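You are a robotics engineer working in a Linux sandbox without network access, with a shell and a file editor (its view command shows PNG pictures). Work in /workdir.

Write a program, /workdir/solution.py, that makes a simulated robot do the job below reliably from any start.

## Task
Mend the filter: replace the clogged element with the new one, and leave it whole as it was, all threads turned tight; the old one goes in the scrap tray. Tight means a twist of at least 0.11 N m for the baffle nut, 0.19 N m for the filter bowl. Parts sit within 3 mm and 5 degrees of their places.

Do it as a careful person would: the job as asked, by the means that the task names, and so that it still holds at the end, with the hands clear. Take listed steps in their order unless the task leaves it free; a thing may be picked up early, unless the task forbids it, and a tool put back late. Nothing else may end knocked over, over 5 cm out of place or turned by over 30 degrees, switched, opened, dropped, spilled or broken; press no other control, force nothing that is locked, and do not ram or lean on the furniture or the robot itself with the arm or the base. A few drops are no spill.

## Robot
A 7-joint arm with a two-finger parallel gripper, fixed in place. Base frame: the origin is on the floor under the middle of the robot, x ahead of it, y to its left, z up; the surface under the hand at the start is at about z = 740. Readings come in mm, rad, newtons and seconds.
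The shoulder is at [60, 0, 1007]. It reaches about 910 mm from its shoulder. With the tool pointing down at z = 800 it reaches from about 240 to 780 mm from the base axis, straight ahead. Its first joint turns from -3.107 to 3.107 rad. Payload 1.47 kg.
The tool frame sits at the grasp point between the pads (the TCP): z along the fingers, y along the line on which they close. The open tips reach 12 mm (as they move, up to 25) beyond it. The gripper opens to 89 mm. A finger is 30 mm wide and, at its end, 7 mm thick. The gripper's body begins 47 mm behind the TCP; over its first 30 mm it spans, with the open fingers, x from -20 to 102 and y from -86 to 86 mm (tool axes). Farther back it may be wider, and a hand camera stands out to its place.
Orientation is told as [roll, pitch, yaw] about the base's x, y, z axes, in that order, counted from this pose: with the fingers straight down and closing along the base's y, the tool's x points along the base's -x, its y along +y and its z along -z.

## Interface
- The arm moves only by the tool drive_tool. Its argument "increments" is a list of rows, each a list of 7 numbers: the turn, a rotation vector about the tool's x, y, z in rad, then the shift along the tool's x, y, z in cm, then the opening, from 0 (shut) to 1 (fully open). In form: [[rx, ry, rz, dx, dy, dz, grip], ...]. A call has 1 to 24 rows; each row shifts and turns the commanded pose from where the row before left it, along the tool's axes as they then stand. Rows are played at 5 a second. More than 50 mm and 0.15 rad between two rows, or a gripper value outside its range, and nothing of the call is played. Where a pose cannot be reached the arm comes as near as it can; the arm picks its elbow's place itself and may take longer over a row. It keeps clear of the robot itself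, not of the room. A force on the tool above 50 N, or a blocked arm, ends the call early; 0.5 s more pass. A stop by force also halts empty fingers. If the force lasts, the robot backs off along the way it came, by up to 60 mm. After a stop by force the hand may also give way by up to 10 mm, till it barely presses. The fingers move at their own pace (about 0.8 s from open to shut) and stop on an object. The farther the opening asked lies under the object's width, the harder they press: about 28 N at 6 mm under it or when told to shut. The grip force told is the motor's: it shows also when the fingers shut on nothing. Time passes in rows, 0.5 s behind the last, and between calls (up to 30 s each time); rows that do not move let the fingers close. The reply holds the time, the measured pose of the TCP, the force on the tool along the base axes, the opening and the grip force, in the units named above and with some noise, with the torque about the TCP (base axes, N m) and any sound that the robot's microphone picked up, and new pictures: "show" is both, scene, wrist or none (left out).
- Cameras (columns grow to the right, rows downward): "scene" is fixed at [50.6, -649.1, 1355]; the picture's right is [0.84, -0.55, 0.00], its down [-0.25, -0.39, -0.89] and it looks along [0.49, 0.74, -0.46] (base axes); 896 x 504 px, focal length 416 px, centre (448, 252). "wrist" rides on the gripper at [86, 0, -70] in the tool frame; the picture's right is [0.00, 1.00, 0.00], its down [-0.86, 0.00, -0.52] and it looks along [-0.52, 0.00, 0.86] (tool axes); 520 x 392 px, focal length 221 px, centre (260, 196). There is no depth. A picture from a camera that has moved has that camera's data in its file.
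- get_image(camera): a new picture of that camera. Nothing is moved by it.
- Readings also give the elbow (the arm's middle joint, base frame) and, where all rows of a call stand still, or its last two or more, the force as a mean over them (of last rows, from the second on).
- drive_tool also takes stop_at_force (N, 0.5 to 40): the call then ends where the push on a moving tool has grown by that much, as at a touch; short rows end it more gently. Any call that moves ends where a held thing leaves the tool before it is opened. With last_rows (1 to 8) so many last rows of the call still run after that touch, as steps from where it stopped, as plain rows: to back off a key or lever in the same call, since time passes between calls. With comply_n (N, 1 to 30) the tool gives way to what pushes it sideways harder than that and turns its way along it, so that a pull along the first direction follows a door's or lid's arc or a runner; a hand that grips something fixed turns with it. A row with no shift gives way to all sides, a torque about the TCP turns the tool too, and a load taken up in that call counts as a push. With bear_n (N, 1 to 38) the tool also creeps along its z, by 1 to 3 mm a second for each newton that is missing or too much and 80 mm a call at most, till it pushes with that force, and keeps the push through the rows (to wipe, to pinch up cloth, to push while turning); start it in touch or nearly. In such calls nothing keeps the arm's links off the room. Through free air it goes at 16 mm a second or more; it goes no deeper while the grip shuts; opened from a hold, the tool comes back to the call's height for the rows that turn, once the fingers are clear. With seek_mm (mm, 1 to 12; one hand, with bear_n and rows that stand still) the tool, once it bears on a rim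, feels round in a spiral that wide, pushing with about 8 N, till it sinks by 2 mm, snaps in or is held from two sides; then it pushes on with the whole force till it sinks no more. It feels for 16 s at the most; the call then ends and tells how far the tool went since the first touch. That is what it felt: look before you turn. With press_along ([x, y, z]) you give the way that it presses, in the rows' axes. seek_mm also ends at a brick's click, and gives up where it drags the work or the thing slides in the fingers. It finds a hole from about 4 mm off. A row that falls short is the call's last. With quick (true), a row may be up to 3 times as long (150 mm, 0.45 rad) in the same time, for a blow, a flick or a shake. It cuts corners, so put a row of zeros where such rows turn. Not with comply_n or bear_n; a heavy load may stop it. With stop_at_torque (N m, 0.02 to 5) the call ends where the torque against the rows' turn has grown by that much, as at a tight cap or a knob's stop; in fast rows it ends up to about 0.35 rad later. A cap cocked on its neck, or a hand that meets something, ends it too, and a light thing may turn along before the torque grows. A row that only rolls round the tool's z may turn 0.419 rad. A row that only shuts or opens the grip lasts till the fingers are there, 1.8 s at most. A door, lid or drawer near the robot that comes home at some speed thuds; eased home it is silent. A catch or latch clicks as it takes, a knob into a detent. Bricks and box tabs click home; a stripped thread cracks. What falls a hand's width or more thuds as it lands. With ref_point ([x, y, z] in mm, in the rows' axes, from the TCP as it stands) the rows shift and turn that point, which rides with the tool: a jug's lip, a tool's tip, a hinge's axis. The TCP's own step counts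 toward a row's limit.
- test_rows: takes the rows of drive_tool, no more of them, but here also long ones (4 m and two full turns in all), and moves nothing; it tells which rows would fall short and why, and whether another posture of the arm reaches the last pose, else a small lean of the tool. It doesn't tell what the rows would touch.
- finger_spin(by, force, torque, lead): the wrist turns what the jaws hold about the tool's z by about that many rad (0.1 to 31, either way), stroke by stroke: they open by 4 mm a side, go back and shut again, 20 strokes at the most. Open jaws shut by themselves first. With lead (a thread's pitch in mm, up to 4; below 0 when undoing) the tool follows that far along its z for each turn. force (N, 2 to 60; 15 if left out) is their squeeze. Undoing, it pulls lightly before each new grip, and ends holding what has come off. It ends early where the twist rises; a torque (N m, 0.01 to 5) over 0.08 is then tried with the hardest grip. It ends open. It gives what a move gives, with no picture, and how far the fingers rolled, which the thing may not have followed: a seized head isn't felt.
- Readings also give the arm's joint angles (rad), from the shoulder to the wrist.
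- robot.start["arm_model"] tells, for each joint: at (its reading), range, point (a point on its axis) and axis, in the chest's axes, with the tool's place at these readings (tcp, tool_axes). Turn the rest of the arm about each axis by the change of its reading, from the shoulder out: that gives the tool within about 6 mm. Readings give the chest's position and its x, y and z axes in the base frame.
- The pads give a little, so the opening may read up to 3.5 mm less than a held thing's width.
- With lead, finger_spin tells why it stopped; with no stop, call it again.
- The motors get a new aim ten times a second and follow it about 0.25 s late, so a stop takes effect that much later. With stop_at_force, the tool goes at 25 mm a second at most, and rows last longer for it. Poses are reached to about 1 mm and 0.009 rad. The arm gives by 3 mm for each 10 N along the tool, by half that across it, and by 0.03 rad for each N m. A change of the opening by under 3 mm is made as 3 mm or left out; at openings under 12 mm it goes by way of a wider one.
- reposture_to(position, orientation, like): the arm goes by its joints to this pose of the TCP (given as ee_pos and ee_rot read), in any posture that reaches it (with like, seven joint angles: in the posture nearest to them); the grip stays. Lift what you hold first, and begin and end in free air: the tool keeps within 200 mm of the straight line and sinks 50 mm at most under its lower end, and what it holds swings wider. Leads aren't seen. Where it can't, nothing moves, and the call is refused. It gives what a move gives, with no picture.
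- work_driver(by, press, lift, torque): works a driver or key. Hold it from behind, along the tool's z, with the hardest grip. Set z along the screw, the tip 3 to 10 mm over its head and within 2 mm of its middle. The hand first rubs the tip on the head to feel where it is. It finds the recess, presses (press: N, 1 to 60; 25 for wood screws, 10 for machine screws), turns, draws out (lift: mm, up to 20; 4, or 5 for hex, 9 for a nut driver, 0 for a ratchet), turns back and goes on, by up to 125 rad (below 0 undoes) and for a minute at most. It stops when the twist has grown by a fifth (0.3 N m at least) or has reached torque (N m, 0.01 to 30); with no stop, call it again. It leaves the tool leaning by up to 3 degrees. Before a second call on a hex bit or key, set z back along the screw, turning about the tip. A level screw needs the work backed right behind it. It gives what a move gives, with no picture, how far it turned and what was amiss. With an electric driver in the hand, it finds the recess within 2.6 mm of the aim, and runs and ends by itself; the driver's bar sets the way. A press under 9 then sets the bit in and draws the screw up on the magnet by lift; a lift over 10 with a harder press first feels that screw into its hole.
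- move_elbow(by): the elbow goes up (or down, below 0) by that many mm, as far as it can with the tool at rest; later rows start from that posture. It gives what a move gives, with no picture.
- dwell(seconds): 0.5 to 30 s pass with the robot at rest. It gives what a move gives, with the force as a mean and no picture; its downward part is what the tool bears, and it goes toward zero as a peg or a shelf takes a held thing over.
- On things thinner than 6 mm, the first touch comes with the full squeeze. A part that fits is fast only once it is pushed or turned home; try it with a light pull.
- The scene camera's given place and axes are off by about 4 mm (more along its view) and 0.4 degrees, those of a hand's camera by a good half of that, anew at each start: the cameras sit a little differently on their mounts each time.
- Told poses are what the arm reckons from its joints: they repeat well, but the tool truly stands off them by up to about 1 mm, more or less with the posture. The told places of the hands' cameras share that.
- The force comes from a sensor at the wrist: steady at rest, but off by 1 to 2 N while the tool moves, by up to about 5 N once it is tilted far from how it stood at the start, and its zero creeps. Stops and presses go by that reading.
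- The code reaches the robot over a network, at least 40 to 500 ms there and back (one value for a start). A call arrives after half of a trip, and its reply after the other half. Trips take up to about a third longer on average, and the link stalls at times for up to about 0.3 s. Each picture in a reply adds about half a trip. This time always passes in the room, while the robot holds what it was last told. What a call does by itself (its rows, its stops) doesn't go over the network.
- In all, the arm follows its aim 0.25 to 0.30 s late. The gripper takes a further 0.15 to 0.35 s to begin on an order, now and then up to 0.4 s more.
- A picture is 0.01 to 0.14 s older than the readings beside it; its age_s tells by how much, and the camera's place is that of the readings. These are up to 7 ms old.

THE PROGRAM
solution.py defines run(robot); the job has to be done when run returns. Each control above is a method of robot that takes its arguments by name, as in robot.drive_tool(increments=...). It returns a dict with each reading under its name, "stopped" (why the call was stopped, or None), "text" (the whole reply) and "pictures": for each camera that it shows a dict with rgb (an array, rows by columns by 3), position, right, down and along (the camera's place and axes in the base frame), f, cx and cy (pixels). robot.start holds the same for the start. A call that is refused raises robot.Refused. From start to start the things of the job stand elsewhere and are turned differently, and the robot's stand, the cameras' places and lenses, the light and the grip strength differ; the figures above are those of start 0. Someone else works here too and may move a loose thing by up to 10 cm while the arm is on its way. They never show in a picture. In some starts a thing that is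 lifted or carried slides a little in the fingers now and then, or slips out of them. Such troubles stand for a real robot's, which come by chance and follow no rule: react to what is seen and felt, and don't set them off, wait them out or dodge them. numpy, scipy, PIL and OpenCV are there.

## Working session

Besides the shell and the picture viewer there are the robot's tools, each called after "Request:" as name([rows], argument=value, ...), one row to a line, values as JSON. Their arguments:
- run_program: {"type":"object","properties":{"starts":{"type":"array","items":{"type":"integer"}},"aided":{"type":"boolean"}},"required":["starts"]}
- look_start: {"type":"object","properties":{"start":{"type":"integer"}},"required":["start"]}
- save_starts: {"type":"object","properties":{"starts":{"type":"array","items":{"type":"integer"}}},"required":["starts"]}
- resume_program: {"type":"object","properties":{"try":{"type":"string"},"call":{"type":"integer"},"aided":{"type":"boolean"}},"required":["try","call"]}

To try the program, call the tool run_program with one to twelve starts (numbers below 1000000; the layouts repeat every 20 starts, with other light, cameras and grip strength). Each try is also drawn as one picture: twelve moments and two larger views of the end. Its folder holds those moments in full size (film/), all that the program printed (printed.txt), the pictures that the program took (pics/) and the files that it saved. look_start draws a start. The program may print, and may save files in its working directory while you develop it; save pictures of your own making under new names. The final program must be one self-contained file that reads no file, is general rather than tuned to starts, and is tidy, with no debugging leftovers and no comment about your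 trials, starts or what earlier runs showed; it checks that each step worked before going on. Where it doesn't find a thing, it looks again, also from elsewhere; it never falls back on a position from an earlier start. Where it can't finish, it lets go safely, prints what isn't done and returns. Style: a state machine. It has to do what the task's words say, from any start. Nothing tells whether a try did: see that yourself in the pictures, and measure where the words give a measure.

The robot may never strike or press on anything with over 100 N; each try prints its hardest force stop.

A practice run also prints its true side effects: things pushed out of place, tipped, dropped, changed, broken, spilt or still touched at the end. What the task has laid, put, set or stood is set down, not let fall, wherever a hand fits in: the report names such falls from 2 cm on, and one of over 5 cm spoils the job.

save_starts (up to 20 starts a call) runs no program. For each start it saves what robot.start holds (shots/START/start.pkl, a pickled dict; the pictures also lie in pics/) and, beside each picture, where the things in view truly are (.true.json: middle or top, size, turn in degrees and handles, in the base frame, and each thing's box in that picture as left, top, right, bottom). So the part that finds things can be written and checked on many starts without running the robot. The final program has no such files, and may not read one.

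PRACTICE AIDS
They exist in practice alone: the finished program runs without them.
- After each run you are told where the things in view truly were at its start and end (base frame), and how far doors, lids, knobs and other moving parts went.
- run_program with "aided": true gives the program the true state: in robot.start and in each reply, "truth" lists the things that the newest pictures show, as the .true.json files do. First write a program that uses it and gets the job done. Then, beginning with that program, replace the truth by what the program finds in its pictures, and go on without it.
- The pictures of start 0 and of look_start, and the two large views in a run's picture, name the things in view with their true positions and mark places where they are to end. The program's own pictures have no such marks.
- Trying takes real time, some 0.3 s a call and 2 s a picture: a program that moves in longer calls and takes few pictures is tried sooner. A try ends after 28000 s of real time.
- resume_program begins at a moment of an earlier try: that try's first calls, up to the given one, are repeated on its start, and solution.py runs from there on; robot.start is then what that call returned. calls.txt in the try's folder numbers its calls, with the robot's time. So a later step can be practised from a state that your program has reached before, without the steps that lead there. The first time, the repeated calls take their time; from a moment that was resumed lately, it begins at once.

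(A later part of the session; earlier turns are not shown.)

View /workdir/pics/m.png

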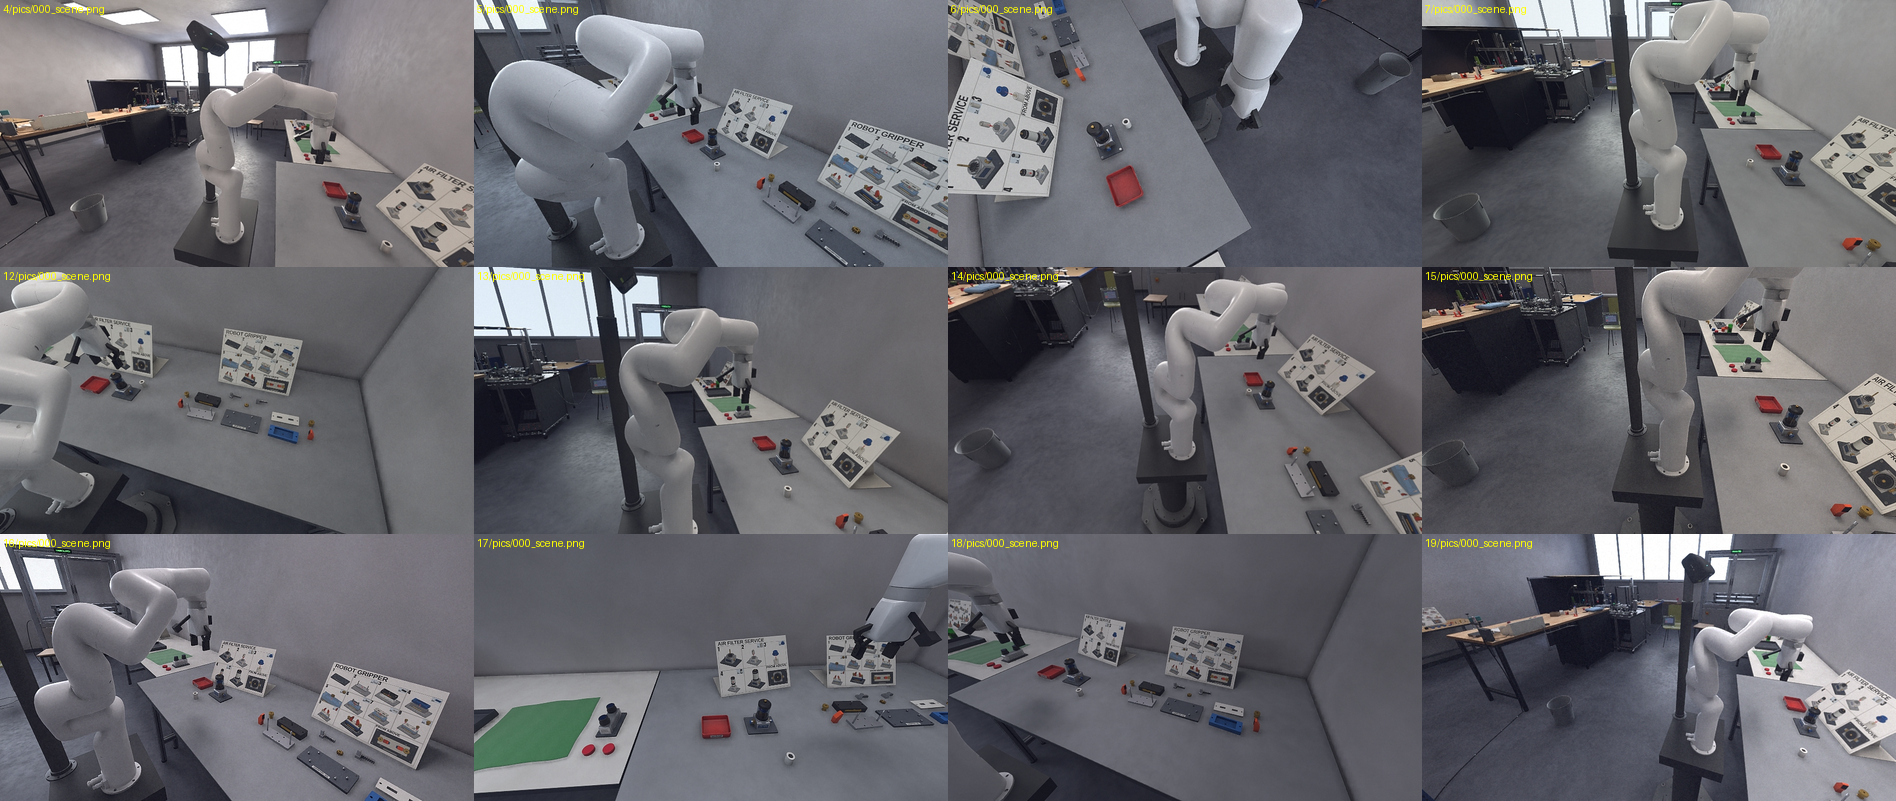

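View /workdir/pics/m2.png

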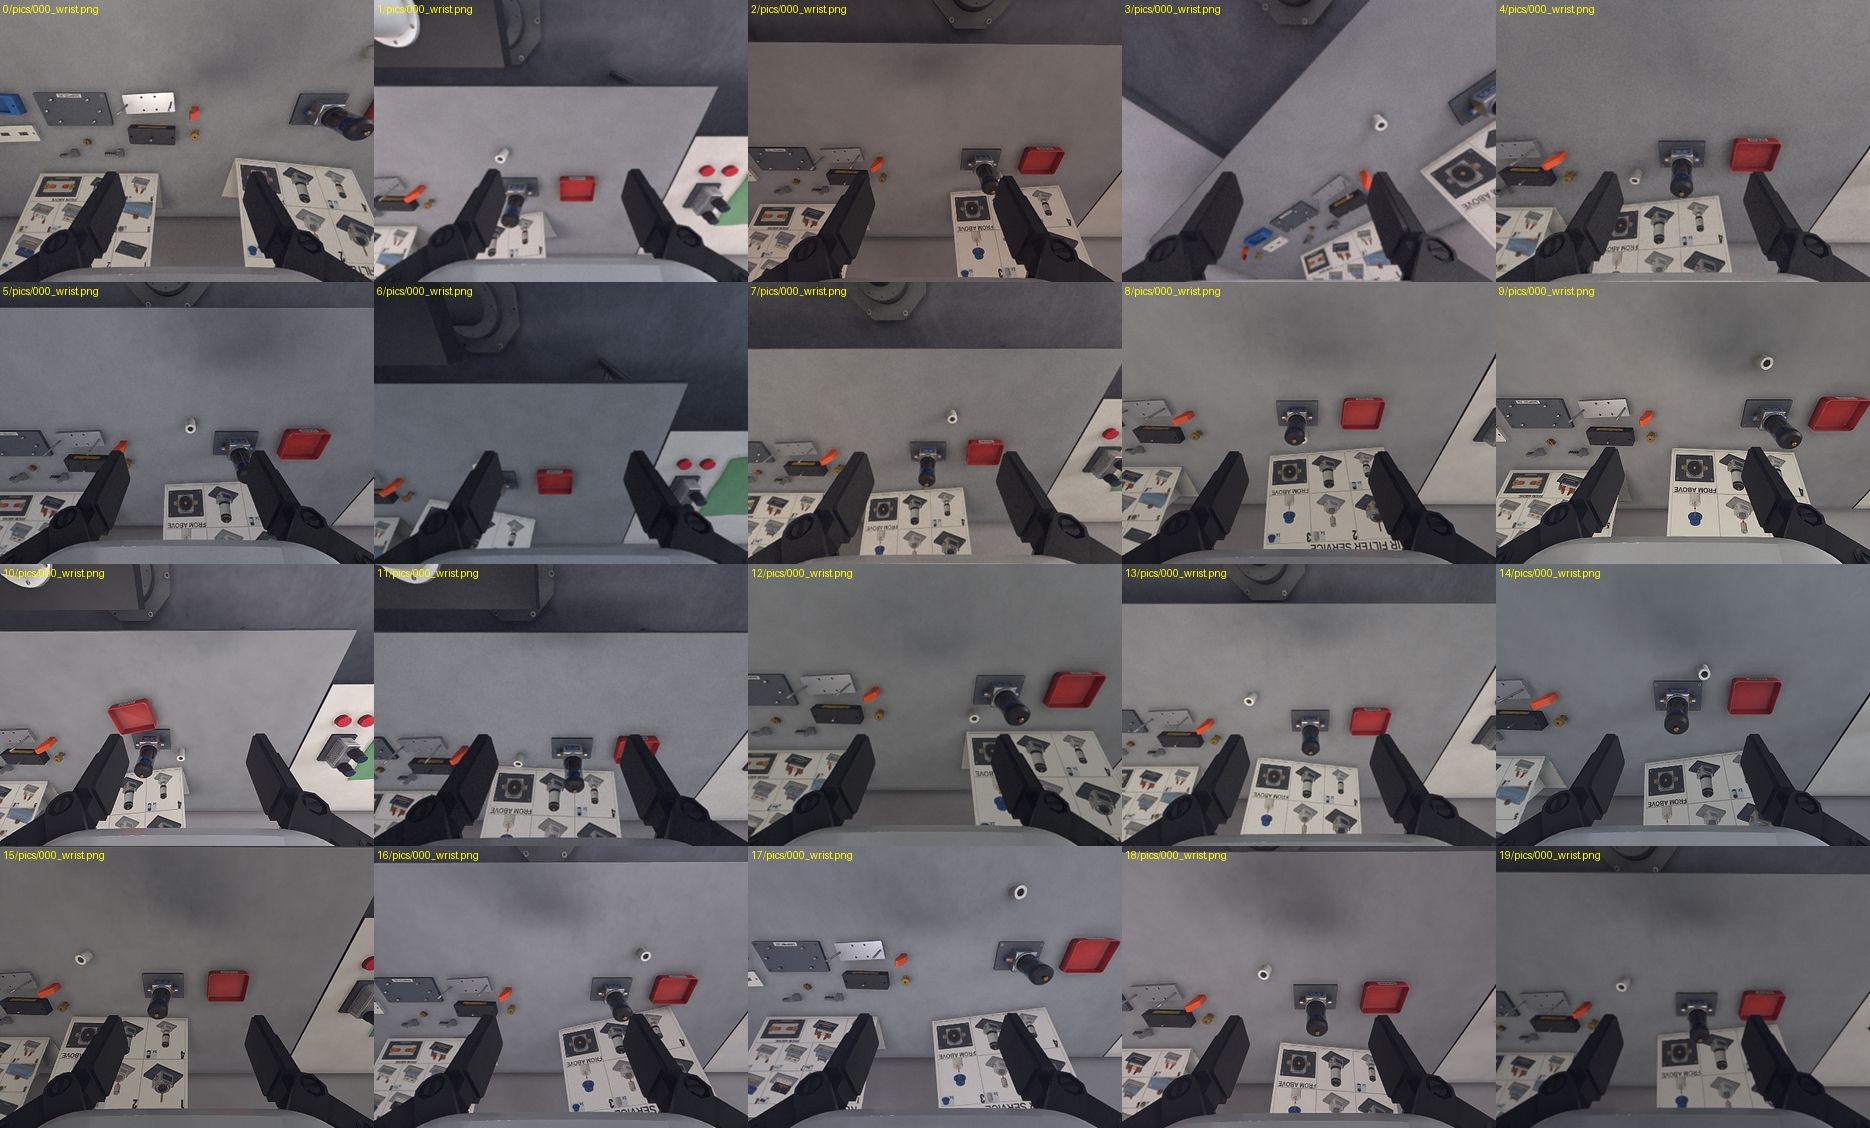

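```bash
cd /workdir; cat > dev/arm0.py <<'EOF'
import numpy as np, cv2, pickle, time
from scipy.spatial.transform import Rotation as Rot
R0 = np.diag([-1.0, 1.0, -1.0])
UP=np.array([0,0,1.])
def axes(yaw, lean=(0,0)):
    return Rot.from_rotvec([lean[0],lean[1],0]).as_matrix() @ Rot.from_rotvec([0,0,yaw]).as_matrix() @ R0
def split(R):
    n=-R[:,2]; ax=np.cross(UP,n); s=np.linalg.norm(ax)
    lean=ax/s*np.arctan2(s,n[2]) if s>1e-9 else np.zeros(3)
    M=Rot.from_rotvec(-lean).as_matrix()@R@R0
    return np.arctan2(M[1,0],M[0,0]), lean[:2]
def wrap(a): return (a+np.pi)%(2*np.pi)-np.pi
def azimuth(p): return np.arctan2(p[1],p[0]-60)
def mid_yaw(p): return azimuth(p)+np.pi
class Arm:
    def __init__(s, robot):
        s.r = robot; s.last = robot.start; s.grip = min(1.0, robot.start['width']/89.0); s.log=[]; s.sync(); s.quiet=False
    @property
    def p(s): return np.array(s.last['ee_pos'], float)
    @property
    def R(s): return Rot.from_euler('xyz', s.last['ee_rot']).as_matrix() @ R0
    def sync(s):
        s.ap=s.p; y,s.lean=split(s.R); g=mid_yaw(s.p)-s.last['joint angles'][-1]; s.yaw=g+wrap(y-g)
    def note(s, tag, o):
        s.last = o
        if not s.quiet or o['stopped']:
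            print(tag, 't=%.1f'%o['clock'], 'p', o['ee_pos'], 'r', o['ee_rot'], 'F', o['force'], 'T', o['ft_torque'], 'w', o['width'], 'g', o['grip_force'], 'j3,7', o['joint angles'][2], o['joint angles'][-1], ('STOP '+o['stopped'][:90]) if o['stopped'] else '')
        known=('clock','ee_pos','ee_rot','force','ft_torque','width','grip_force','joint angles','elbow','chest','joints allow','stopped','mean force')
        for l in o['text'].split('\n'):
            if not l.startswith(known): print('     >', l)
        for c,pic in o.get('pictures',{}).items():
            s.log.append(dict(tag=tag,cam=c,pic=pic,p=s.p,R=s.R,width=o['width'],truth=o.get('truth'),j=o['joint angles']))
        return o
    def move(s, p=None, yaw=None, lean=(0,0), step=40.0, turn=0.14, grip=None, tag='move', hold=0, show=None, **kw):
        p = s.ap if p is None else np.array(p,float); yaw = s.yaw if yaw is None else yaw; lean=np.array(lean,float)
        if grip is not None: s.grip = grip
        n=max(1,int(np.ceil(max(np.linalg.norm(p-s.ap)/step,(abs(yaw-s.yaw)+np.linalg.norm(lean-s.lean))/turn))))
        P=[(s.ap+(p-s.ap)*t, axes(s.yaw+(yaw-s.yaw)*t, s.lean+(lean-s.lean)*t)) for t in np.linspace(0,1,n+1)]
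        rows=[[*Rot.from_matrix(A.T@B).as_rotvec(), *(A.T@(b-a)/10), s.grip] for (a,A),(b,B) in zip(P,P[1:])]+[[0,0,0,0,0,0,s.grip]]*hold
        rows=[[float(v) for v in r] for r in rows]
        s.ap,s.yaw,s.lean=p,yaw,lean
        while rows:
            k = dict(kw)
            if len(rows) <= 24 and show: k['show'] = show
            o = s.note(tag, s.r.drive_tool(increments=rows[:24], **k)); rows = rows[24:]
            if o['stopped']: s.sync(); break
        return o
    def jaws(s, g, n=1, tag='jaws', **kw):
        s.grip = g
        return s.note(tag, s.r.drive_tool(increments=[[0,0,0,0,0,0,g]]*n, **kw))
    def look(s, cam='wrist', tag='look'):
        o = s.r.get_image(camera=cam)
        s.log.append(dict(tag=tag,cam=cam,pic=o['pictures'][cam],p=s.p,R=s.R,width=s.last['width'],truth=o.get('truth'),j=s.last['joint angles']))
        return o
    def spin(s, **kw):
        o=s.note('spin', s.r.finger_spin(**kw)); s.sync(); return o
    def save(s):
        pickle.dump(s.log, open('log.pkl','wb'))
def truth(o, name):
    for x in o.get('truth') or []:
        if x['name']==name: return x
EOF
cat dev/arm0.py > solution.py; cat >> solution.py <<'EOF'
def run(robot):
    a = Arm(robot)
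    try: go(a,robot)
    finally: a.save()
def go(a,robot):
    T={t['name']:t for t in robot.start['truth']}
    def upd(o):
        for t in o.get('truth') or []:
            if t['name'] in ('new element','scrap') and t['name'] in T and (t.get('centre') or t.get('top'))!=(T[t['name']].get('centre') or T[t['name']].get('top')) and a.grip>0.3: print('MOVED',t)
            T[t['name']]=t
    c=np.array(T['filter bowl']['centre'])*[1,1,0]
    for az in (azimuth(c)-0.55, azimuth(c), azimuth(c)+0.55):
        p=np.array([60+560*np.cos(az),560*np.sin(az),1120])
        upd(a.move(p,mid_yaw(p),hold=2,show='wrist',tag='survey'))
    y=mid_yaw(c)
    upd(a.move(c+[0,0,1000],y,hold=2,show='wrist',tag='near'))
    for k in (-1.5,-0.5,0.5,1.5):
        upd(a.move(c+[0,0,930],y+k*np.pi/2,hold=2,show='wrist',tag='ring'))
    a.move(c+[0,0,950],y)
    for rep in range(3):
        e=np.array(T['new element']['centre'])*[1,1,0]
        d=e-c; away=np.arctan2(d[1],d[0])+np.pi
        ye=mid_yaw(e)+np.clip(wrap(away-mid_yaw(e)),-2.6,2.6) if np.linalg.norm(d)<170 else mid_yaw(e)
        upd(a.move(e+[0,0,950],ye,hold=1,show='wrist',tag='e_high',grip=0.55))
        e=np.array(T['new element']['centre'])*[1,1,0]
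        upd(a.move(e+[0,0,840],ye,hold=2,show='wrist',tag='e_low',stop_at_force=15))
        e=np.array(T['new element']['centre'])*[1,1,0]
        if T['new element']['tilt']>10: print('tilted',T['new element']); return
        a.move(e+[0,0,815],ye,hold=1)
        o=a.move(e+[0,0,782],ye,step=8,stop_at_force=8)
        if o['stopped']: a.move(a.p+[0,0,100]); return
        a.jaws(0.2)
        def rel(o):
            upd(o); t=truth(o,'new element')
            print('   IN HAND', t and (np.round(a.R.T@(np.array(t['centre'])-a.p),1), t['tilt'], t['yaw']), a.last['width'])
            return a.last['width']>24
        if not rel(a.move(e+[0,0,945],ye,hold=1,show='wrist',tag='e_lift')): a.look('scene'); continue
        q=np.array([60+340*np.cos(azimuth(c)),340*np.sin(azimuth(c)),0])+[0,-70*rep+70,0]
        if not rel(a.move(q+[0,0,945],mid_yaw(q),hold=1,show='wrist',tag='e_carry')): a.look('scene'); continue
        if not rel(a.move(q+[0,0,805],hold=1,show='wrist',tag='e_down')): a.look('scene'); continue
        a.move(q+[0,0,770],step=3,stop_at_force=4)
        a.jaws(0.55)
        T.pop('new element')
        upd(a.move(q+[0,0,950],show='wrist',tag='e_put'))
EOF
```

```text
(no output)
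```

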